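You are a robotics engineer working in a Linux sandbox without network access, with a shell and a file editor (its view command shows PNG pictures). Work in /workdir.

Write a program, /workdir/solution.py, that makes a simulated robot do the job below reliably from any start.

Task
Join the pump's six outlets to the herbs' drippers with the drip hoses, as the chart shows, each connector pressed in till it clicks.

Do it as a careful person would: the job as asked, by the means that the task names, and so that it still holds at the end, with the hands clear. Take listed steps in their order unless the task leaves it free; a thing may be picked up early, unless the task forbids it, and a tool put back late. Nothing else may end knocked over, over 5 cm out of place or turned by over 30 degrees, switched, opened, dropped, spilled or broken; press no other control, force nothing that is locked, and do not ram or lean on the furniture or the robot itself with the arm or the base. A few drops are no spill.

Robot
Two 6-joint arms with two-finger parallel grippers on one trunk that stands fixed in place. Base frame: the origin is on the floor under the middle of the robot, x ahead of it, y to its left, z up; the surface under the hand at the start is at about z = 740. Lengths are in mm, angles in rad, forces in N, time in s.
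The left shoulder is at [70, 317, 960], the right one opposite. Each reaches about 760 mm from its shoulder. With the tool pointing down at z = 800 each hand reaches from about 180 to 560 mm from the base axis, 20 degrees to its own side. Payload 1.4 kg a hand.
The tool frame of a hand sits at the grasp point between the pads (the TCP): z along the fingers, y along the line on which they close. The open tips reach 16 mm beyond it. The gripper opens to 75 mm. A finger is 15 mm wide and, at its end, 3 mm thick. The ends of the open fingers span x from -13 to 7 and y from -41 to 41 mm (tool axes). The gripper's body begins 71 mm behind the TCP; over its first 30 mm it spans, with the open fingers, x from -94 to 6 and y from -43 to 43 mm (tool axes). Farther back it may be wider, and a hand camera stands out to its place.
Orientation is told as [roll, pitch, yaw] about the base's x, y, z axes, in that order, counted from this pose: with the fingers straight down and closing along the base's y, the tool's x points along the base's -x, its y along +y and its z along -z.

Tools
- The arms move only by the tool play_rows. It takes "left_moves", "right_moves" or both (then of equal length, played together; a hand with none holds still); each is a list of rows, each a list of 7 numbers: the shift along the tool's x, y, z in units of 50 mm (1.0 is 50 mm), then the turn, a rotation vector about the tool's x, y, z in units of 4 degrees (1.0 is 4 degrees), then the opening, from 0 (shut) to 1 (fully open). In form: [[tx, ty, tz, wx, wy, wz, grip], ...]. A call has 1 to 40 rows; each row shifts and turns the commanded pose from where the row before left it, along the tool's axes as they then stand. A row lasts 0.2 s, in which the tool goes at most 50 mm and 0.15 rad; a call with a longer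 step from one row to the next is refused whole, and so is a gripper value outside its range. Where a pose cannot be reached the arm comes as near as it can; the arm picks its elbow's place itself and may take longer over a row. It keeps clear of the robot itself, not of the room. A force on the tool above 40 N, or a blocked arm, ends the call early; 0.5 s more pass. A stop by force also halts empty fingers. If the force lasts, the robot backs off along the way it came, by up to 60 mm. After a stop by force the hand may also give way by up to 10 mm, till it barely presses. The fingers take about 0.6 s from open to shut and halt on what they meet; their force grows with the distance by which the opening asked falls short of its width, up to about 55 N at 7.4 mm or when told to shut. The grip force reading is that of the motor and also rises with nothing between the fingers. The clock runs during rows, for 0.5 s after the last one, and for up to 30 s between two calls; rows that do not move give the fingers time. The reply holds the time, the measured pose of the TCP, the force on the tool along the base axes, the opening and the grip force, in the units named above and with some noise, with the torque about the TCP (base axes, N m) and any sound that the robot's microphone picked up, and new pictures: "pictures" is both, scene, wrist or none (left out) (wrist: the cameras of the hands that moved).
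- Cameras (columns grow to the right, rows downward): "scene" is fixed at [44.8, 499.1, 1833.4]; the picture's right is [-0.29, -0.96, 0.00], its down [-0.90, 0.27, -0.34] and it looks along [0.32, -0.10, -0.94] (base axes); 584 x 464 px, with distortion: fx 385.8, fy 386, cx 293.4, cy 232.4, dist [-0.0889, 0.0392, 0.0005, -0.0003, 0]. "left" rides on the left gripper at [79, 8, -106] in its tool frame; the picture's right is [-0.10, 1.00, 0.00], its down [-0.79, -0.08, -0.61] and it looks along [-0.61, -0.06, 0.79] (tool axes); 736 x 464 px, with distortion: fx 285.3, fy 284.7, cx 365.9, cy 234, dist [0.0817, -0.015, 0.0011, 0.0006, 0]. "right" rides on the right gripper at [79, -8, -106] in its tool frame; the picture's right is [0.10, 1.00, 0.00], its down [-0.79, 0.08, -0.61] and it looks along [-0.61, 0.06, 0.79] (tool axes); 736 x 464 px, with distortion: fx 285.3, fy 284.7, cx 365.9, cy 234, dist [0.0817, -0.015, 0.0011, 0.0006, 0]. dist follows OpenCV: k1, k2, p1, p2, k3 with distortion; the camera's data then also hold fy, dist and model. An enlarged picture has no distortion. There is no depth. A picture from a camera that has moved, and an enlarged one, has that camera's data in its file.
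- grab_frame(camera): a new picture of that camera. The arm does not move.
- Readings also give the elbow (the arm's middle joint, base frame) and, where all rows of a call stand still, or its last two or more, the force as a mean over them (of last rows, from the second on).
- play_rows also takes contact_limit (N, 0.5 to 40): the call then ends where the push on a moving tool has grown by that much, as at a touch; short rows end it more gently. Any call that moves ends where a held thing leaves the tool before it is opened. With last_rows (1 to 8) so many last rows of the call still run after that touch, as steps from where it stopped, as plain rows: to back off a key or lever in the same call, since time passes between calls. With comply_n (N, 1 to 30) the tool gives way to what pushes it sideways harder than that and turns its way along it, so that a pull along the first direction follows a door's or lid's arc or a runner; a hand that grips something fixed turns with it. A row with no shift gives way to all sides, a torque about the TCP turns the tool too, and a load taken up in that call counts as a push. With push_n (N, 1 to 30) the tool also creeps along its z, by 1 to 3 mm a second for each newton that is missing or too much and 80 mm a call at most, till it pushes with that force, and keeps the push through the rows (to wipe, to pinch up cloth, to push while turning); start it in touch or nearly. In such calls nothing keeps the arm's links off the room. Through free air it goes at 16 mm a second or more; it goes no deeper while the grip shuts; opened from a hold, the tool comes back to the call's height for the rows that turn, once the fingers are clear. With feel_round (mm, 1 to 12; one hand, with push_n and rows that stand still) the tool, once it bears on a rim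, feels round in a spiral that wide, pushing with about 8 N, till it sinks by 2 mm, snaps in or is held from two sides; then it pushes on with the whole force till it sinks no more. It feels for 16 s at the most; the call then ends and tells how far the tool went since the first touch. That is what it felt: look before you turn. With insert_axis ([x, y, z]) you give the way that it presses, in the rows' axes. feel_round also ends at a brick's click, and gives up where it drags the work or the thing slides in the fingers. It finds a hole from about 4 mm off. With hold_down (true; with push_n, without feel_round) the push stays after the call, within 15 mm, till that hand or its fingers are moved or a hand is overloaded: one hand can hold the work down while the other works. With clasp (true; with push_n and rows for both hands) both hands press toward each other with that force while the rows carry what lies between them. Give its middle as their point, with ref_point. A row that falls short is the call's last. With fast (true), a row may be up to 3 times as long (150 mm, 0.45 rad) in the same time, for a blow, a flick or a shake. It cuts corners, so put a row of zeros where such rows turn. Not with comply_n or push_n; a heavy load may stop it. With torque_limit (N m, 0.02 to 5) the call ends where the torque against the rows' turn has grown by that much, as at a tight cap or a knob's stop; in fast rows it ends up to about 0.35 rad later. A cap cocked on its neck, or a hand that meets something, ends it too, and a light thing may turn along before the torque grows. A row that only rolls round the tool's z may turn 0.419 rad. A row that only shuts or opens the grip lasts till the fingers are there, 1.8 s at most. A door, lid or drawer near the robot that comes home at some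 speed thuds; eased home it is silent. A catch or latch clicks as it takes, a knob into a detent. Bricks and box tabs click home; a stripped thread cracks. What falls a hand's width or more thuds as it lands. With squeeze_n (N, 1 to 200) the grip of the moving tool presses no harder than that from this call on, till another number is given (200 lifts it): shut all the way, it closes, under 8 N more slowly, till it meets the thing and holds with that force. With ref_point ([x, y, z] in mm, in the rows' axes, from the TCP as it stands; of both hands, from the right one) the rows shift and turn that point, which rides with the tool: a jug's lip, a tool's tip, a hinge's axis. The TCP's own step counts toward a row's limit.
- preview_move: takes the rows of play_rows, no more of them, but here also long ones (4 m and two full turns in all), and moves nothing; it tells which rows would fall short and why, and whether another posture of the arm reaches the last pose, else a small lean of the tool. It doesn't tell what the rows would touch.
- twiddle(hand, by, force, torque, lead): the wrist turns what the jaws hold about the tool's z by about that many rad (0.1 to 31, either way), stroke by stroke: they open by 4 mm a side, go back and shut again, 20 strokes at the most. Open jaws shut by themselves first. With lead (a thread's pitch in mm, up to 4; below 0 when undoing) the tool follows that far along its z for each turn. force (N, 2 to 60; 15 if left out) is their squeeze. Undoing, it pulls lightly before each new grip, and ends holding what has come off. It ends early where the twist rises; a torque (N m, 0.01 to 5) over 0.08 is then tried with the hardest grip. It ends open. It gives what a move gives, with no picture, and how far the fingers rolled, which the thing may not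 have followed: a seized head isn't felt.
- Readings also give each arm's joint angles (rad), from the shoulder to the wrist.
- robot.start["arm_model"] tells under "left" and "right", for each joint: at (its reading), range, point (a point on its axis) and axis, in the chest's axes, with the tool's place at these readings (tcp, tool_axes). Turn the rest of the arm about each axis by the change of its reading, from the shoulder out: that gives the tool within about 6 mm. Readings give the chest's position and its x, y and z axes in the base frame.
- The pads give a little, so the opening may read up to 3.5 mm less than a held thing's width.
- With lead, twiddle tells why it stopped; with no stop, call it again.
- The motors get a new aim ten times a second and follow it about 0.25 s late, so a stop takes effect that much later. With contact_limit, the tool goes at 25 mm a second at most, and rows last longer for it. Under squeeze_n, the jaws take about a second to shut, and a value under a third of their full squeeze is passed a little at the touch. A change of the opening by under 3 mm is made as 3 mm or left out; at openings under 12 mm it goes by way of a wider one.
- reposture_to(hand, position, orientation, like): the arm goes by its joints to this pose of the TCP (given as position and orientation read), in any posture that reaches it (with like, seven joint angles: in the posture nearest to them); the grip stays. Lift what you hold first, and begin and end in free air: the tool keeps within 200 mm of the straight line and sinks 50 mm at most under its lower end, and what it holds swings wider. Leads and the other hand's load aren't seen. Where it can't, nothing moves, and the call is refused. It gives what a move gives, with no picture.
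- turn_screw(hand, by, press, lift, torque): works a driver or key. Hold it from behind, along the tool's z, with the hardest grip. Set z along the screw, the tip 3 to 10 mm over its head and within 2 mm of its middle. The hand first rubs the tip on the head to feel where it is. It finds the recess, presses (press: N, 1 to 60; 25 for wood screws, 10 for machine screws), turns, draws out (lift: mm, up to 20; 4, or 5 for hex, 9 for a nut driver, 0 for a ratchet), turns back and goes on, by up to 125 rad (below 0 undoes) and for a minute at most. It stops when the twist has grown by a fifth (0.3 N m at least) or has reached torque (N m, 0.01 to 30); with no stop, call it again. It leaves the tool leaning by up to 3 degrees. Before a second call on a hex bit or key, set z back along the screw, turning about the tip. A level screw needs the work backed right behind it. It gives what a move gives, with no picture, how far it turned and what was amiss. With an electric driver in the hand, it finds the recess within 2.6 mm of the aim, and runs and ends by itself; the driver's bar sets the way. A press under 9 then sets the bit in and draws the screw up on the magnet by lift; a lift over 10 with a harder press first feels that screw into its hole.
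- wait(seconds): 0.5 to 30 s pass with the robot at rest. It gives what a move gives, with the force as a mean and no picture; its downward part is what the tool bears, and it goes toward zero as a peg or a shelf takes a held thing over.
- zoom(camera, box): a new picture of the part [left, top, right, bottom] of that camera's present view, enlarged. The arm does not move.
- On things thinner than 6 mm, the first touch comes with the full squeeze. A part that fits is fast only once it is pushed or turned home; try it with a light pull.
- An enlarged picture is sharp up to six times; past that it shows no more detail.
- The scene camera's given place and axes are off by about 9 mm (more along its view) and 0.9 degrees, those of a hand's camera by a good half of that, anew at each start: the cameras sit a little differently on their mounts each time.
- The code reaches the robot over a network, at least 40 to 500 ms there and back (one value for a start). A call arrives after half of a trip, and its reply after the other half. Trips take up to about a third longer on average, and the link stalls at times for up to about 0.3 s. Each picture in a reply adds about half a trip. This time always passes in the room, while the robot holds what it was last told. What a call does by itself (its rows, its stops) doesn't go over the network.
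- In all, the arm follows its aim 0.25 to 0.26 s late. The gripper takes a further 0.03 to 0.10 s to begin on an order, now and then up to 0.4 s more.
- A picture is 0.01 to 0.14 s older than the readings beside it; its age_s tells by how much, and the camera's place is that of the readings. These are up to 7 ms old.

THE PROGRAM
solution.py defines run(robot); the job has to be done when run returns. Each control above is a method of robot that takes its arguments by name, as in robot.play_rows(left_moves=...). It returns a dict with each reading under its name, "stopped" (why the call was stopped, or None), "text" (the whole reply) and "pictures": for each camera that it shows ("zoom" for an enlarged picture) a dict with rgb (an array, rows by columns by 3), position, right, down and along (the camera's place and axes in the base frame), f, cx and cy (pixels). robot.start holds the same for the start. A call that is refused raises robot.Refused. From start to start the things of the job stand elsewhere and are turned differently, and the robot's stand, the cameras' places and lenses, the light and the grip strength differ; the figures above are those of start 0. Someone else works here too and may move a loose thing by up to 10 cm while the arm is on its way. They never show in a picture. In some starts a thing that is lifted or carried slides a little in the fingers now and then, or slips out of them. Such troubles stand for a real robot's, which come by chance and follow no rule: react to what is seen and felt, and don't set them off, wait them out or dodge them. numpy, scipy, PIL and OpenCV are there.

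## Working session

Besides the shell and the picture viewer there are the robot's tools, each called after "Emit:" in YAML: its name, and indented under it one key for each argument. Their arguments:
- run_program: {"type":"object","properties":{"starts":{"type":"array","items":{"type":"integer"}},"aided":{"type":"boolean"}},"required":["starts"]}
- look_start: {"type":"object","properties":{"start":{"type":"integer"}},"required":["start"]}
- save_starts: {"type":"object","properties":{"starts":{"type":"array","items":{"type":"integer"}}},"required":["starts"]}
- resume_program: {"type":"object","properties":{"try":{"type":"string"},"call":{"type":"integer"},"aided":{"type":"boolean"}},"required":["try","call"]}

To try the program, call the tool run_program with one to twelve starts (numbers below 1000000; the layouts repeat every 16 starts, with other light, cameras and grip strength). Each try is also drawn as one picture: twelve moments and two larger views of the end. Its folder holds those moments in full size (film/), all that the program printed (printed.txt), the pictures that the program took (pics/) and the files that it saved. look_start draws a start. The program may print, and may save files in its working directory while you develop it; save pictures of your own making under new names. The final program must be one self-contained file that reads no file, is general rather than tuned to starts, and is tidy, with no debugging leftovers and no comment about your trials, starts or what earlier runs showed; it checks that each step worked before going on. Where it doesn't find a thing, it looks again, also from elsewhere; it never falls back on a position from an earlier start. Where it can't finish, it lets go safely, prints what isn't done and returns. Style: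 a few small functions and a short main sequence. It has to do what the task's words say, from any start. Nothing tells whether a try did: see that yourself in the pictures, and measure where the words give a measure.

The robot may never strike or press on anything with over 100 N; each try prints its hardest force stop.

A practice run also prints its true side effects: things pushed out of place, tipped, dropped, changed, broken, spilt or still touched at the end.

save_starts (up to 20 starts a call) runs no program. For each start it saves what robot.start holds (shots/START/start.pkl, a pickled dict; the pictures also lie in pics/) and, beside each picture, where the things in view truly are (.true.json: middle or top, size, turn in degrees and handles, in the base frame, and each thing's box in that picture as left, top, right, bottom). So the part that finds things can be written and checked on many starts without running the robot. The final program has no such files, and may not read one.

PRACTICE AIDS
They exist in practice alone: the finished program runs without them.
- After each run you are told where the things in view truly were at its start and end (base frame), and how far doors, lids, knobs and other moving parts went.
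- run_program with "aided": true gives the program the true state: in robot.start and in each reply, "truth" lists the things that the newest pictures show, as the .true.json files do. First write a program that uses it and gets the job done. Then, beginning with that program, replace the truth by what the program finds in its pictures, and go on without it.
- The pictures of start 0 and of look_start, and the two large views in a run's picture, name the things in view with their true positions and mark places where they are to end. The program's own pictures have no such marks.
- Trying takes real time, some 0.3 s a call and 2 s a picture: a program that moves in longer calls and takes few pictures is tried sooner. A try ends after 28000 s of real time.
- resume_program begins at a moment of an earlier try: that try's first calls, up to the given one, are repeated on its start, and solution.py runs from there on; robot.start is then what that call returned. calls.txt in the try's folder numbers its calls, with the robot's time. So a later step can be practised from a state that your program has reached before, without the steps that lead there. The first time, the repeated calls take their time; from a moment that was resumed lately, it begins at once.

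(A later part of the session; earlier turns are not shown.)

Emit:
run_program:
  starts: [2,3,18,115]
  aided: true

```text
start 2: the program ran to its end; ended at 150 s after 112 calls; force stops 0; side effects: none; picture: runs/047_start2/film.png
truly, at the start (base frame, mm): drip hose middle [377.0, -65.0, 742.0]; hose connector middle [282.0, -78.0, 747.0], turned 83.0 degrees; hose connector middle [285.0, -38.0, 747.0], turned -92.0 degrees; drip hose middle [299.0, 645.0, 742.0]; hose connector middle [316.0, 739.0, 747.0], turned -25.0 degrees; hose connector middle [354.0, 724.0, 747.0], turned 160.0 degrees; drip hose middle [430.0, 663.0, 742.0]; hose connector middle [410.0, 756.0, 747.0], turned -2.0 degrees; hose connector middle [450.0, 756.0, 747.0], turned -178.0 degrees; drip hose middle [506.0, 684.0, 742.0]; hose connector middle [483.0, 777.0, 747.0], turned 0.0 degrees; hose connector middle [523.0, 778.0, 747.0], turned -176.0 degrees; drip hose middle [470.0, 62.0, 744.0]; hose connector middle [377.0, 46.0, 747.0], turned -70.0 degrees; hose connector middle [376.0, 85.0, 747.0], turned 94.0 degrees; drip hose middle [454.0, -164.0, 742.0]
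truly, at the end (base frame, mm): drip hose middle [377.0, -71.0, 743.0]; hose connector middle [282.0, -78.0, 747.0], turned 4.0 degrees; hose connector middle [286.0, -38.0, 747.0], turned -90.0 degrees; drip hose middle [299.0, 645.0, 742.0]; hose connector middle [316.0, 739.0, 747.0], turned -25.0 degrees; hose connector middle [354.0, 724.0, 747.0], turned 160.0 degrees; drip hose middle [430.0, 663.0, 742.0]; hose connector middle [410.0, 756.0, 747.0], turned -2.0 degrees; hose connector middle [450.0, 756.0, 747.0], turned -178.0 degrees; drip hose middle [506.0, 684.0, 742.0]; hose connector middle [483.0, 777.0, 747.0], turned 0.0 degrees; hose connector middle [523.0, 778.0, 747.0], turned -176.0 degrees; drip hose middle [501.0, -90.0, 748.0]; hose connector middle [484.0, -234.0, 748.0], turned -1.0 degrees; hose connector middle [400.0, -37.0, 747.0], turned -80.0 degrees; drip hose middle [454.0, -164.0, 743.0]

start 3: the program ran to its end; ended at 103 s after 65 calls; force stops 0; side effects: none; picture: runs/047_start3/film.png
truly, at the start (base frame, mm): drip hose middle [426.0, -112.0, 742.0]; hose connector middle [342.0, -157.0, 747.0], turned 104.0 degrees; hose connector middle [331.0, -118.0, 747.0], turned -72.0 degrees; drip hose middle [427.0, 619.0, 744.0]; hose connector middle [386.0, 705.0, 747.0], turned 11.0 degrees; hose connector middle [424.0, 715.0, 747.0], turned 15.0 degrees; drip hose middle [482.0, 613.0, 742.0]; hose connector middle [460.0, 706.0, 747.0], turned -2.0 degrees; hose connector middle [500.0, 706.0, 747.0], turned -177.0 degrees; drip hose middle [556.0, 624.0, 742.0]; hose connector middle [534.0, 716.0, 747.0], turned -1.0 degrees; hose connector middle [574.0, 717.0, 747.0], turned -176.0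 degrees; drip hose middle [547.0, 64.0, 745.0]; hose connector middle [475.0, 3.0, 747.0], turned -60.0 degrees; hose connector middle [454.0, 37.0, 747.0], turned 123.0 degrees; drip hose middle [590.0, -178.0, 742.0]
truly, at the end (base frame, mm): drip hose middle [426.0, -112.0, 742.0]; hose connector middle [342.0, -157.0, 747.0], turned 104.0 degrees; hose connector middle [331.0, -118.0, 747.0], turned -72.0 degrees; drip hose middle [427.0, 619.0, 744.0]; hose connector middle [386.0, 705.0, 747.0], turned 11.0 degrees; hose connector middle [424.0, 715.0, 747.0], turned 15.0 degrees; drip hose middle [482.0, 613.0, 742.0]; hose connector middle [460.0, 706.0, 747.0], turned -2.0 degrees; hose connector middle [500.0, 706.0, 747.0], turned -177.0 degrees; drip hose middle [556.0, 624.0, 742.0]; hose connector middle [534.0, 716.0, 747.0], turned -1.0 degrees; hose connector middle [574.0, 717.0, 747.0], turned -176.0 degrees; drip hose middle [570.0, 57.0, 745.0]; hose connector middle [585.0, -61.0, 747.0], turned -4.0 degrees; hose connector middle [454.0, 37.0, 747.0], turned 123.0 degrees; drip hose middle [590.0, -178.0, 742.0]
<run_path>.Trouble: the chart's corner is not to be seen

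start 18: the program ran to its end; ended at 110 s after 67 calls; force stops 0; side effects: none; picture: runs/047_start18/film.png
truly, at the start (base frame, mm): drip hose middle [377.0, -65.0, 742.0]; hose connector middle [282.0, -78.0, 747.0], turned 83.0 degrees; hose connector middle [285.0, -38.0, 747.0], turned -92.0 degrees; drip hose middle [299.0, 645.0, 742.0]; hose connector middle [316.0, 739.0, 747.0], turned -25.0 degrees; hose connector middle [354.0, 724.0, 747.0], turned 160.0 degrees; drip hose middle [430.0, 663.0, 742.0]; hose connector middle [410.0, 756.0, 747.0], turned -2.0 degrees; hose connector middle [450.0, 756.0, 747.0], turned -178.0 degrees; drip hose middle [506.0, 684.0, 742.0]; hose connector middle [483.0, 777.0, 747.0], turned 0.0 degrees; hose connector middle [523.0, 778.0, 747.0], turned -176.0 degrees; drip hose middle [470.0, 62.0, 744.0]; hose connector middle [377.0, 46.0, 747.0], turned -70.0 degrees; hose connector middle [376.0, 85.0, 747.0], turned 94.0 degrees; drip hose middle [454.0, -164.0, 742.0]
truly, at the end (base frame, mm): drip hose middle [377.0, -65.0, 742.0]; hose connector middle [282.0, -78.0, 747.0], turned 83.0 degrees; hose connector middle [285.0, -38.0, 747.0], turned -92.0 degrees; drip hose middle [299.0, 645.0, 742.0]; hose connector middle [316.0, 739.0, 747.0], turned -25.0 degrees; hose connector middle [354.0, 724.0, 747.0], turned 160.0 degrees; drip hose middle [430.0, 663.0, 742.0]; hose connector middle [410.0, 756.0, 747.0], turned -2.0 degrees; hose connector middle [450.0, 756.0, 747.0], turned -178.0 degrees; drip hose middle [506.0, 684.0, 742.0]; hose connector middle [483.0, 777.0, 747.0], turned 0.0 degrees; hose connector middle [523.0, 778.0, 747.0], turned -176.0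 degrees; drip hose middle [493.0, 42.0, 744.0]; hose connector middle [476.0, -86.0, 747.0], turned -13.0 degrees; hose connector middle [376.0, 86.0, 747.0], turned -89.0 degrees; drip hose middle [454.0, -164.0, 742.0]
<run_path>.Trouble: the chart's corner is not to be seen

start 115: the program ran to its end; ended at 118 s after 64 calls; force stops 0; side effects: none; picture: runs/047_start115/film.png
truly, at the start (base frame, mm): drip hose middle [426.0, -112.0, 742.0]; hose connector middle [342.0, -157.0, 747.0], turned 104.0 degrees; hose connector middle [331.0, -118.0, 747.0], turned -72.0 degrees; drip hose middle [427.0, 619.0, 744.0]; hose connector middle [386.0, 705.0, 747.0], turned 11.0 degrees; hose connector middle [424.0, 715.0, 747.0], turned 15.0 degrees; drip hose middle [482.0, 613.0, 742.0]; hose connector middle [460.0, 706.0, 747.0], turned -2.0 degrees; hose connector middle [500.0, 706.0, 747.0], turned -177.0 degrees; drip hose middle [556.0, 624.0, 742.0]; hose connector middle [534.0, 716.0, 747.0], turned -1.0 degrees; hose connector middle [574.0, 717.0, 747.0], turned -176.0 degrees; drip hose middle [547.0, 64.0, 745.0]; hose connector middle [475.0, 3.0, 747.0], turned -60.0 degrees; hose connector middle [454.0, 37.0, 747.0], turned 123.0 degrees; drip hose middle [590.0, -178.0, 742.0]
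truly, at the end (base frame, mm): drip hose middle [426.0, -112.0, 742.0]; hose connector middle [342.0, -157.0, 747.0], turned 104.0 degrees; hose connector middle [331.0, -118.0, 747.0], turned -72.0 degrees; drip hose middle [427.0, 619.0, 744.0]; hose connector middle [386.0, 705.0, 747.0], turned 11.0 degrees; hose connector middle [424.0, 715.0, 747.0], turned 15.0 degrees; drip hose middle [482.0, 613.0, 742.0]; hose connector middle [460.0, 706.0, 747.0], turned -2.0 degrees; hose connector middle [500.0, 706.0, 747.0], turned -177.0 degrees; drip hose middle [556.0, 624.0, 742.0]; hose connector middle [534.0, 716.0, 747.0], turned -1.0 degrees; hose connector middle [574.0, 717.0, 747.0], turned -176.0 degrees; drip hose middle [565.0, 56.0, 745.0]; hose connector middle [564.0, -60.0, 747.0], turned -11.0 degrees; hose connector middle [454.0, 37.0, 747.0], turned 123.0 degrees; drip hose middle [590.0, -178.0, 742.0]
<run_path>.Trouble: the chart's corner is not to be seen
```

```bash
cd /workdir; ls; wc -l dev/*.py | tail -70 | grep -E "arm|vis|con|tray|sk|job|dbg"; ls runs 2>/dev/null | tail; cat mk.sh fin.sh lg.sh tr.sh
```

```text
dev
fin.sh
fl.sh
lg.sh
mk.sh
pics
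runs
shots
solution.py
start0
tmp
tr.sh
   522 dev/job.py
   289 dev/sk.py
   145 dev/tray.py
    58 dev/vis.py
045_start207
045_start208
045_start209
045_start212
045_start214
046_start3
047_start115
047_start18
047_start2
047_start3
#!/bin/bash
cd /workdir; cat dev/arm.py dev/vis.py dev/con.py dev/tray.py dev/sk.py "$@" dev/dbg.py > solution.py; python3 -m pyflakes solution.py 2>/dev/null; python3 -c "compile(open('solution.py').read(),'s','exec')"
#!/bin/bash
cd /workdir; cat dev/arm.py dev/vis.py dev/con.py dev/tray.py dev/sk.py dev/job.py | grep -v '#D$' > solution.py; python3 -c "compile(open('solution.py').read(),'s','exec')"
#!/bin/bash
# lg.sh run [from [to]] : log without plain moves
awk -v a=${2:-0} -v b=${3:-99999} '{ if (match($0,/^\[[0-9]+\]/)) n=substr($0,2,RLENGTH-2)+0; if (n>=a && n<=b) print }' /workdir/runs/$1/log.txt | grep -av "^\[[0-9]*\] [LR] t .*w [0-9.]*  *$" | grep -av "^\[[0-9]*\]    truth" | grep -av "^  \|^\[[0-9]*\]    at\|^$" | sed 's/array//g; s/np.float64//g; s/  */ /g; s/ out of reach, approached as far as the arm can//' | cut -c1-${W:-230}
#!/bin/bash
for d in /workdir/runs/$1_start*; do echo "== ${d##*start}"; grep -a "TROUBLE\|NOCLICK\|leant\|pop\|CAUGHT \[a\|passed its limit" $d/log.txt | sed 's/advance>//; s/cmd.*w [0-9.]* //; s/stopped in row.*passed its limit//; s/(the readings.*measured one//' | cut -c1-130 | uniq -c -f1 | sed 's/^ *1 //; s/^ *//'; done
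```

```bash
cd /workdir; cat dev/job.py
```

```text
# ---- The job

class Planter:
    """The tray with the pump and the pots, the chart behind it, and how far the job has got.

    The bench is the part of the table on its right that both hands reach.
    """

    def __init__(self):
        self.p = self.R = self.origin = self.flat = self.bench = self.colours = None
        self.pairs, self.mouths, self.plugged, self.clicked, self.caught = [], {}, {}, set(), []
        self.corner = np.array([180, -210, 0])

    def find(self, left):
        """Find the pump, read the chart and note all sockets; looks from other places as long as that fails."""
        left.g = 75
        for x, y in ((230, 330), (290, 260), (230, 400), (215, 270), (300, 370)):
            if self.locate(left, np.array([x, y, 1010]), -15) and self.locate(left, self.spot(30, (y - 330) / 3, 190), -10):
                if self.read(left) and self.survey_all(left):
                    self.bench = self.spot(30, -400, 0)
                    self.bench[0] = np.clip(self.bench[0], 330, 370)
                    return
                left.rise(240)
        raise Trouble('the pump or its chart is not to be seen')

    def locate(self, left, p, tilt):
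        left.line(p, ori(0, tilt))
        view = left.look()
        p, R = find_pump(view)
        fits = [fit_planter(view, p + shift * R[:, 1], R) for shift in (0, -40, 40)]
        self.p, self.R, agreed = max(fits, key=lambda fit: len(fit[2]))
        LOG('pump', self.p, np.degrees(rlog(self.R)), [fit[2] for fit in fits])  #D
        self.origin, self.flat = above(self.p, 0), rv(np.radians(heading(self.R[:, 0])) * UP)
        self.colours = dripper_colours(view, self.p, self.R)
        return len(agreed) >= 8

    def read(self, left):
        left.line(self.spot(40, 0, 240), ori(0, -32))
        self.pairs = read_chart(left.look(), self.p, self.R, self.colours)
        return bool(self.pairs)

    def survey(self, left, socket, wish):
        """Note where the socket's mouth seems to be for a hand that is about to plug it, at a yaw near the one wished."""
        mouth = self.p + self.R @ SOCKETS[socket]
        yaw = max(wish + np.arange(-50, 51, 5),
                  key=lambda yaw: min(left.room(mouth + 100 * UP, ori(yaw, -SLANT)), 20) - abs(yaw - wish) / 100)
        R = ori(yaw, -SLANT)
        over = [(above(left.p, 240), left.R), (above(mouth, 240), R)] if socket < 7 else []
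        left.route(*over, (mouth + 38 * UP, R))
        self.p, self.R, agreed = fit_planter(left.look(), self.p, self.R)
        LOG('survey', socket, yaw, self.p + self.R @ SOCKETS[socket] - mouth, np.degrees(rlog(self.R)), agreed)  #D
        self.mouths[socket] = self.p + self.R @ SOCKETS[socket], self.R, yaw
        return len(agreed) >= 2

    def survey_all(self, left):
        wishes = [(a, np.clip(heading(self.flat @ (SOCKETS[b] - SOCKETS[a])), -50, 50)) for a, b in self.pairs]
        return all(self.survey(left, *wish) for wish in wishes + [(dripper, -20) for _, dripper in self.pairs])

    def spot(self, back, left, height):
        return self.origin + self.flat @ [back, left, height]

    def local(self, P):
        return (P - self.origin) @ self.flat

    def beside(self, P):
        return abs(self.local(P)[1]) > 205

    def near_bench(self, hand):
        """Spots on which this hand can lay a connector for the right hand to take by its pin."""
        xs = (30, 0, -30) if hand.name == 'left' else (75, 100)
        return [self.bench + [x, y, 0] for y in range(-50, 60, 20) for x in xs]

    def room(self, p, R):
        """How far a hand in this pose stays from the pots and the chart."""
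        back, left, height = self.local(p + BULK @ R.T).T
        pots = np.maximum(np.abs(left) - 205, height - np.interp(back, [-110, -20, 60, 150, 230], [0, 90, 110, 110, 0]))
        back, left = back - self.corner[0], left - self.corner[1]
        chart = np.maximum(np.abs(left - 205) - 205, height - np.interp(back, [-30, 160, 270], [0, 255, 0]))
        return min(pots.min(), chart.min())


def scan(hand, spot, yaw, tilt):
    """Enlarged picture of the table round the spot."""
    hand.g, R = 0, ori(yaw, tilt)
    places = [spot + height * (UP - 0.36 * toward(yaw)) for height in (280, 240, 200)]
    hand.line(max(places, key=lambda p: min(hand.margin(p, R), 0.03)), R)
    return hand.zoom(spot, 170)


def ease(hand, planter, p, R):
    """Above 0 where the hand can come down into this pose; 0.3 where it does so with room to spare."""
    return min(hand.margin(p, R), hand.margin(p + 70 * UP, R), hand.room(p, R) / 100 - 0.05, planter.room(p, R) / 100 - 0.05, 0.3)


def hoist(hand, planter, goal):
    """Lift a hanging hose off the table, or clear of the planter, on the way to the goal."""
    if planter.local(hand.p)[1] < -230:
        hand.rise(330)
    else:
        hand.rise(240)
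        azimuths = np.linspace(heading(hand.p - hand.base), heading(goal - hand.base), 5)
        hand.route(*((hand.base + 350 * toward(azimuth) + 380 * UP, ori(azimuth, -85)) for azimuth in azimuths))


def lay_down(hand, planter, spots):
    """Lay the hose that hangs from the hand on the first of these spots that is within reach."""
    axis = hand.held[1]
    yaw = -75 if axis[0] < 0 else 60 if hand.name == 'left' else 15 + chance(30)
    p, R = max(((spot + 14 * UP, ori(yaw, tilt)) for spot, tilt in product(spots, (-45, -30, -10, 10, 30))),
               key=lambda o: min(ease(hand, planter, *o), 0.15) - abs(o[1][2] @ axis) / 50)
    p = p - UP * min(R[2] @ part for part in (CORNER, hand.held[0] + 11 * axis, hand.held[0] - 32 * axis))
    hoist(hand, planter, p)
    hand.route((above(p + 80 * toward(heading(R @ axis)), 330), R), (p + 100 * UP, R), (p + 40 * UP, R), step=25)
    touch_down(hand, p + 18 * UP, R, 18)
    hand.grip(40)
    hand.route((p + 100 * UP, R), (above(p, 300), R))


def withdraw(hand):
    """Let go and draw the fingers back, or another way where there is no room behind."""
    hand.grip(max(hand.g, 26))
    ways = [hand.p + 40 * UP + way for way in (-50 * hand.R[:, 2], [20, 0, 0], [0, 40 * np.sign(hand.base[1]), -20])]
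    for p in sorted(ways, key=lambda p: -min(hand.room(p, hand.R), 100 * hand.margin(p, hand.R), 8)):
        with suppress(Trouble):
            hand.line(p, step=20)
            break


def park(hand):
    """Move a hand up and out of the other's way."""
    azimuth = 45 if hand.name == 'left' else -10
    hand.route((above(hand.p, max(hand.p[2] - TABLE, 280)), hand.R),
               (above(hand.base + 270 * toward(azimuth), 320), ori(azimuth, -35)))


def lift_any(hand, planter, view, connectors):
    """Pick up the connector that is easiest to take by its body or by its collar."""
    def merit(option):
        opening, face, axis, tilt, sense, back = option
        spots = (face - back * axis + side * (opening / 2 + 1) * np.cross(axis, UP) for side in (1, -1))
        clutter = sum(litter(view, P, opening / 4, (face, axis)) for P in spots) / 2
        effort = back / 250 + abs(tilt + 10) / 1000 + np.linalg.norm(face - hand.base) / 2000
        liking = sense * (0.05 if hand.name == 'left' else -0.05) + chance(0.03)
        return ease(hand, planter, *waist_pose(*option[1:])) - clutter - effort + liking
    grasps = product(connectors, (-45, -30, -10, 10, 25), ((28, 1, 12), (28, -1, 12), (16, -1, 38)))
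    pick_waist(hand, *max(((opening, *c, tilt, sense, back) for c, tilt, (opening, sense, back) in grasps), key=merit))


def curls_left(face, axis, connectors):
    """Whether the nearest other connector lies to the left of this one's hose."""
    others = sorted((c[0] - face for c in connectors), key=np.linalg.norm)[1:]
    return bool(others) and np.cross(others[0], axis)[2] > 0


def find_caught(right, planter):
    """Note where the chart's corner stands; gives the ends of a hose that is caught in the chart and would drag it along."""
    view = scan(right, planter.bench + [20, 0, 0], 10, -15)
    corner = chart_corner(view, planter.spot(*planter.corner), planter.flat, 90)
    if corner is None:
        return []
    planter.corner, connectors = planter.local(corner), find_lying(view, planter.beside)
    for face, axis in connectors:
        if runs_under(view, face, axis, corner, planter.flat):
            return sorted((c[0] for c in connectors), key=lambda other: np.linalg.norm(other - face))[:2]
    return []


def search(right, left, planter, vary):
    """Look for loose connectors on both sides of the planter; gives the hand that sees some, its picture and them."""
    sides = {right: [(planter.bench + [x, 0, 0], 10, tilt) for x, tilt in ((20, -15), (160, -15), (-30, -4))],
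             left: [(planter.spot(110, 430, 0), 50, -15), (planter.spot(30, 380, 0), 50, -4)]}
    for hand, other in ((right, left), (left, right)):
        park(other)
        for spot, yaw, tilt in sides[hand]:
            view = scan(hand, spot, yaw + vary * (chance(40) - 20), tilt)
            connectors = [c for c in find_lying(view, planter.beside)
                          if all(np.linalg.norm(c[0] - end) > 28 for end in planter.caught)]
            for c in connectors: LOG('lying', c, litter(view, c[0] + 16 * c[1], 13, c)); DRAW(view, *c)  #D
            if connectors:
                return hand, view, connectors
    raise Trouble('no loose hose is to be seen')


def take_first_end(right, planter, view, candidates, connectors):
    """Try the connectors whose pins are clear and within reach, the easiest first."""
    def merit(option):
        face, axis, tilt = option
        return ease(right, planter, *pin_pose(*option)) - 10 * litter_at_pin(view, face, axis) - (tilt + 32) / 100
    options = [max(((*c, tilt) for tilt in (-32, -24)), key=merit) for c in candidates]
    for option in sorted(options, key=lambda option: chance(0.05) - merit(option)):
        LOG('option', option, merit(option))  #D
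        if merit(option) > 0.07 and not right.held:
            right.curl = curls_left(*option[:2], connectors)
            pick_pin(right, *option)


def fetch(right, left, planter, vary):
    """Get one end of a loose hose into the right hand, or move a hose so that this can be done next."""
    hand, view, connectors = search(right, left, planter, vary)
    in_the_way = [c for c in connectors if hand is right and c[0][0] < planter.bench[0] + 70]
    spots = planter.near_bench(hand)
    if len(in_the_way) > 2:
        spots = [planter.bench + [x, y, 0] for x in (150, 190) for y in range(-120, 81, 20)]
    elif hand is right and not vary:
        take_first_end(right, planter, view, in_the_way or connectors, connectors)
    if not right.held:
        if hand is right:
            spots.sort(key=lambda P: litter(view, P, 45) + chance(0.005))
        lift_any(hand, planter, view, in_the_way or connectors)
        lay_down(hand, planter, spots)


def meeting(right, left, end):
    """Pose in which the right hand holds out a connector whose hose leads to the given place."""
    face, axis = right.held

    def pose(yaw, slope, distance):
        R = ori(yaw, slope - np.degrees(np.arctan2(axis[0], axis[2])))
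        return above(end, 190) - distance * toward(yaw) - R @ face, R

    def merit(option):
        _, slope, distance = option
        p, R = pose(*option)
        q, S = rear_pose(p + R @ face, R @ axis, R[:, 1])
        reach = min(right.margin(p, R), left.margin(q, S), left.margin(q - 70 * S @ [-0.3, 0, 1], S) + 0.05)
        return min(reach, right.room(p, R) / 100, 0.18) - abs(distance - 170) / 1000 - abs(slope - 40) / 500
    return pose(*max(product(range(50, 111, 5), (30, 40, 50), range(110, 211, 20)), key=merit))


def pass_first_end(right, left, planter):
    """The right hand lifts the hose and gives its end to the left hand."""
    p, R = meeting(right, left, planter.bench + [70, 150, 0])
    right.rise(140)
    hoist(right, planter, p)
    right.route((p + [0, -130, 120], ori(50, -50)), (p + [0, -80, 50], ori(55, -65)), (p, R))
    hand_over(right, left)


def landing(right, left, planter, view, vary):
    """Poses in which the left hand lets the hose's free end down on a clear part of the table and drags it flat."""
    def drags(spot, yaw):
        way = (45, 120), (120, 105), (145, 115), (170, 125)
        return [(above(spot + drag * toward(yaw), height), ori(yaw, 35)) for drag, height in way]

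    def merit(option):
        spot, yaw = option
        end, nearest = spot + [25, 25, 7], spot + [-20 - 35 * vary, 25, 7]
        room = min(min(left.margin(*pose), planter.room(*pose) / 100 - 0.08) for pose in drags(spot, yaw))
        grasp = ease(right, planter, *pin_pose(nearest, -toward(yaw), -32)) / 2
        return (3 * min(room, grasp, planter.local(nearest)[0] / 100 + 0.75, 0.1)
                - 4 * litter(view, end, 65) - abs(yaw - 45) / 800 - (spot - planter.bench)[1] / 2000 + chance(0.02))
    spots = [planter.bench + [x, y, 0] for x in range(-75, 50, 15) for y in range(-90, 100, 20)]
    spot, yaw = max(product(spots, (35, 45, 55, 65)), key=merit)
    LOG('landing', (spot, yaw), right.curl)  #D
    if right.curl:
        descent = [(above(spot, 325), ori(0, -30)), (above(spot, 300), ori(0, -30)), (above(spot, 195), ori(yaw, 35))]
    else:
        descent = [(above(spot + [0, 50, 0], height), ori(turn, -SLANT)) for height, turn in ((330, 0), (325, -50), (160, -50))]
    return descent + drags(spot, yaw)


def free_end(before, view, where):
    """The connector that has come to lie on the table between two pictures; None unless it is beyond doubt."""
    others = find_lying(before, where)
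    new = [c for c in find_lying(view, where) if has_changed(before, view, *c)]
    for c in new: LOG('seen', c, litter(view, c[0] + 16 * c[1], 13, c), [(int(np.linalg.norm(o[0] - c[0])), int(has_changed(before, view, *o))) for o in others]); DRAW(view, *c)  #D
    if len(new) == 1 and all(np.linalg.norm(c[0] - new[0][0]) > (110 if has_changed(before, view, *c) else 36) for c in others):
        return new[0]
    return None


def drag_on(right, left, planter, face):
    """Pose to which the left hand pulls the hose, so that its free end follows to where the right hand can take it."""
    def pose(pull, way, yaw, tilt):
        return above(face + (TAUT + pull) * toward(way), 125), ori(yaw, tilt)

    def merit(option):
        pull, way, yaw, tilt = option
        p, R = pose(*option)
        grasp = pin_pose(above(face + pull * toward(way), 7), -toward(way), -32)
        room = min(left.margin(p, R), planter.room(p, R) / 100 - 0.08, -planter.local(p)[1] / 100 - 2.45)
        return min(room, ease(right, planter, *grasp) / 2, 0.1) + 5 * min(room, 0) - (pull + abs(yaw - way)) / 5000 + tilt / 2000
    return pose(*max(product((25, 50, 75, 100), range(0, 90, 5), (25, 45, 65), (35, 20)), key=merit))


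def take_second_end(right, left, planter, vary):
    """The left hand lets the other end down on the table, and the right hand picks it up."""
    right.g, middle = 0, planter.bench + [0, -45, 0]
    right.line(above(middle - 175 * toward(68), 230), ori(68, -35))
    hoist(left, planter, middle)
    left.line(above(planter.bench + [0, 60, 0], 330))
    before = right.zoom(middle, 130)
    poses = landing(right, left, planter, before, vary)
    right.curl = not right.curl
    left.route(*poses[:-3], step=15)
    drags = poses[-3:]
    for distance, least_ease in ((65, 0.05), (65, 0.05), (35, 0.05), (35, -0.03)):
        left.line(*drags.pop(0), step=15)
        view = right.zoom(middle, 130)
        end = free_end(before, view, lambda P: (P - left.p)[:2] @ left.R[:2, 0] > 15)
        if (end and (end[0] - left.p)[:2] @ end[1][:2] > distance and litter_at_pin(view, *end) < 0.03
                and ease(right, planter, *pin_pose(*end, -32)) > least_ease):
            pick_pin(right, *end, -32)
            break
        drags = drags or [drag_on(right, left, planter, end[0]) if end else (left.p + [25, 0, 0], left.R)]
    if not right.held:
        raise Trouble('the second end does not lie free')
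    left.line(above(end[0] + [10, 100, 0], 240), ori(-60, -SLANT))
    together({left: (left.p + [0, 70, 0], left.R), right: (above(right.p, 190), right.R)})


def plug_in(left, planter, socket):
    """Press the held connector into the socket and let go of it."""
    push = find_hole(left, *planter.mouths[socket])
    planter.plugged[socket] = left.to_base(*left.held)[0] - 3 * UP, -push.up, left.R[:, 1]
    try:
        if seat(left, push, planter.mouths[socket][0]):
            planter.clicked.add(socket)
        else: LOG('NOCLICK', socket)  #D
    finally:
        left.grip(22)
    left.line(left.p + 50 * UP, step=15)
    left.rise(270)


def plug_first_end(right, left, planter, socket, failures):
    """The right hand keeps the rest of the hose out of the way, differently after each failure."""
    mouth, _, yaw = planter.mouths[socket]
    p, R = meeting(right, left, mouth)
    together({left: (above(mouth, 220), ori(yaw, -SLANT)), right: (p + ([0, 0, 0], [0, 0, 70], [-30, 25, 10])[failures % 3], R)})
    plug_in(left, planter, socket)


def plug_second_end(right, left, planter, socket):
    mouth, _, yaw = planter.mouths[socket]
    park(right)
    left.route((left.p + 50 * UP, ori(heading(-left.R[:, 0]), -10)), (above(mouth, 240), ori(yaw, -SLANT)))
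    plug_in(left, planter, socket)


def unplug(left, planter, socket):
    """Take a hose back into the hand after its other end has slipped away."""
    face, axis, side = planter.plugged[socket]
    p, R = rear_pose(face, axis, side)
    left.line(above(p - 100 * R[:, 2], 270), R)
    take_rear(left, face, axis, side)
    del planter.plugged[socket]
    left.line(left.p + 30 * UP, step=5)


def recover(right, left, planter, tethered, afresh):
    """Move the empty hands clear; to go back a step, let go of one end of the hose too."""
    if right.held and left.held and (afresh or right.part == 'waist'):
        left.rise(right.p[2] - TABLE + 130)
        right.grip(26)
        afresh = False
    for hand in (right, left):
        if not hand.held or afresh and tethered:
            withdraw(hand)
            park(hand)
    for hand in (right, left):
        if hand.held and (afresh or hand.part == 'waist'):
            lay_down(hand, planter, planter.near_bench(hand))


def advance(right, left, planter, outlet, dripper, failures):
    """Take the next step toward joining the outlet and the dripper."""
    if dripper not in planter.plugged:
        if left.held and right.held:
            plug_first_end(right, left, planter, dripper, failures)
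        elif left.held:
            take_second_end(right, left, planter, vary=failures % 2)
        elif right.held:
            pass_first_end(right, left, planter)
        else:
            fetch(right, left, planter, vary=failures % 2)
    elif left.held:
        plug_second_end(right, left, planter, outlet)
    elif right.held:
        hand_over(right, left)
    else:
        unplug(left, planter, dripper)


def join(right, left, planter, outlet, dripper):
    """Join the outlet and the dripper with a hose, trying again where a step fails."""
    failures = 0
    for _ in range(32):
        try:
            if failures:
                recover(right, left, planter, dripper in planter.plugged, afresh=failures % 3 == 0)
            if outlet in planter.plugged:
                SCN(left.robot); LOG('JOINED', outlet, dripper)  #D
                return
            advance(right, left, planter, outlet, dripper, failures)
            failures = 0
        except (Trouble, ValueError, left.robot.Refused):
            LOG('TROUBLE', WHAT(), WHERE()); SCN(left.robot)  #D
            failures += 1
            if failures > 9:
                raise
    raise Trouble('a hose takes too many steps')


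def watch_chart(left, planter, corner, reach):
    """The left camera's picture of the chart's corner, and where the corner stands."""
    view = left.zoom(corner, 30 + reach)
    corner = chart_corner(view, corner, planter.flat, reach)
    if corner is None:
        raise Trouble("the chart's corner is not to be seen")
    return view, corner


def steady_chart(left, planter, view, corner):
    """Set the left fingers against the chart's right edge, just behind and above its corner."""
    def pose(*place):
        return corner + planter.flat @ place - R @ CORNER, R
    R = ori(heading(planter.flat[:, 0]) + 15, -46)
    left.route(pose(10, -25, 130), pose(45, -25, 100), step=15)
    floor = touch_down(left, *pose(45, -25, 25), 45) + R[2] @ CORNER
    corner = view.on_table(corner - view.pos, floor - TABLE)
    left.route(pose(40, -25, 20), pose(30, -20, 20), pose(30, 0, 20), step=5)


def work_loose(right, left, planter):
    """Rock the held hose sideways out of the chart's foot under a moderate pull, while the left hand steadies the chart."""
    def pose(swing):
        way = toward(heading(planter.flat[:, 0]) - 90 + swing)
        return above(planter.spot(*planter.corner) + length * way, 35), ori(80, -45)
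    length, left.g = 170, 0
    right.line(*pose(0), step=20)
    left.route(*((planter.spot(*planter.corner + [-10, 0, height]), ori(heading(planter.flat[:, 0]), -15)) for height in (260, 130)))
    _, rest = watch_chart(left, planter, planter.spot(*planter.corner), 60)
    for length in range(180, 330, 10):
        right.line(*pose(0))
        view, corner = watch_chart(left, planter, rest, 30)
        if np.linalg.norm(corner - rest) > 3:
            break
    steady_chart(left, planter, view, corner)
    SCN(left.robot)  #D
    was_taut = False
    for _ in range(45):
        lag = (right.pm - right.p) @ planter.flat[:, 1]
        LOG('loose', length, lag, left.force); left.zoom(corner, 70)  #D
        if was_taut and lag < 4:
            return
        was_taut |= lag > 12
        length += np.clip(1.5 * (22 - lag), -10, 25)
        right.route(*map(pose, (0, -10, -20, -10, 0, 8, 0) if was_taut else (0,)), step=20)
    raise Trouble('a hose does not come out of the chart')


def free_caught(right, left, planter):
    """Take the caught hose by the end that comes from behind the chart and get it out."""
    park(left)
    connectors = find_lying(scan(right, planter.caught[1], 10, -15), lambda P: np.linalg.norm(P - planter.caught[1]) < 90)
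    pick_waist(right, 28, *min(connectors, key=lambda c: planter.local(c[0])[1]), -32, -1, 12)
    try:
        work_loose(right, left, planter)
    finally:
        with suppress(Trouble):
            right.line(right.pm + 6 * (right.pm - right.p) * [1, 1, 0] - 10 * UP)
        for hand in (right, left):
            withdraw(hand)
            park(hand)
    planter.caught = find_caught(right, planter)
    SCN(left.robot); LOG('CAUGHT', planter.caught, planter.corner)  #D


def look_round(right, left, planter):
    """Calibrate the hand cameras, read the chart and find all sockets."""
    steps = 0, 1, 2, 3, -1, 0.5, 1.5
    calibrate(right, [(np.array([300 - 12 * k, -80 - 25 * k, 930]), ori(10 + 15 * k, 0)) for k in steps])
    calibrate(left, [(np.array([300 - 12 * k, 560 + 15 * k, 930]), ori(35 + 15 * k, 0)) for k in steps])
    planter.find(left)
    park(left)
    planter.caught = find_caught(right, planter)
    STATE(left, right, planter); LOG('CAUGHT', planter.caught)  #D


def finish(right, left, planter):
    """Let go of what the hands still hold and move them clear."""
    for _ in range(3):
        with suppress(Trouble):
            if left.held or right.held:
                recover(right, left, planter, tethered=len(planter.plugged) % 2, afresh=True)
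            park(right)
            park(left)
            break


def report(planter):
    """Print what is not done."""
    if not planter.pairs:
        print('No outlet is joined to its dripper.')
    if planter.caught:
        print('One hose is caught in the chart and was left there.')
    for outlet, dripper in sorted(planter.pairs):
        if outlet not in planter.plugged:
            print(f'Outlet {outlet + 1} is not joined to its dripper.')
        elif not {outlet, dripper} <= planter.clicked:
            print(f'Outlet {outlet + 1} is joined, but one of its two clicks was not heard.')


def run(robot):
    right, left, planter = Arm(robot, 'right'), Arm(robot, 'left'), Planter()
    for _ in range(2):
        try:
            if not planter.plugged:
                look_round(right, left, planter)
            for pot in ORDER:
                if planter.caught and pot == ORDER[-1]:
                    free_caught(right, left, planter)
                join(right, left, planter, *planter.pairs[pot])
            break
        except (Trouble, ValueError, robot.Refused) as trouble:
            print(f'A step has failed: {trouble}.')
        finally:
            finish(right, left, planter)
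    report(planter)
```

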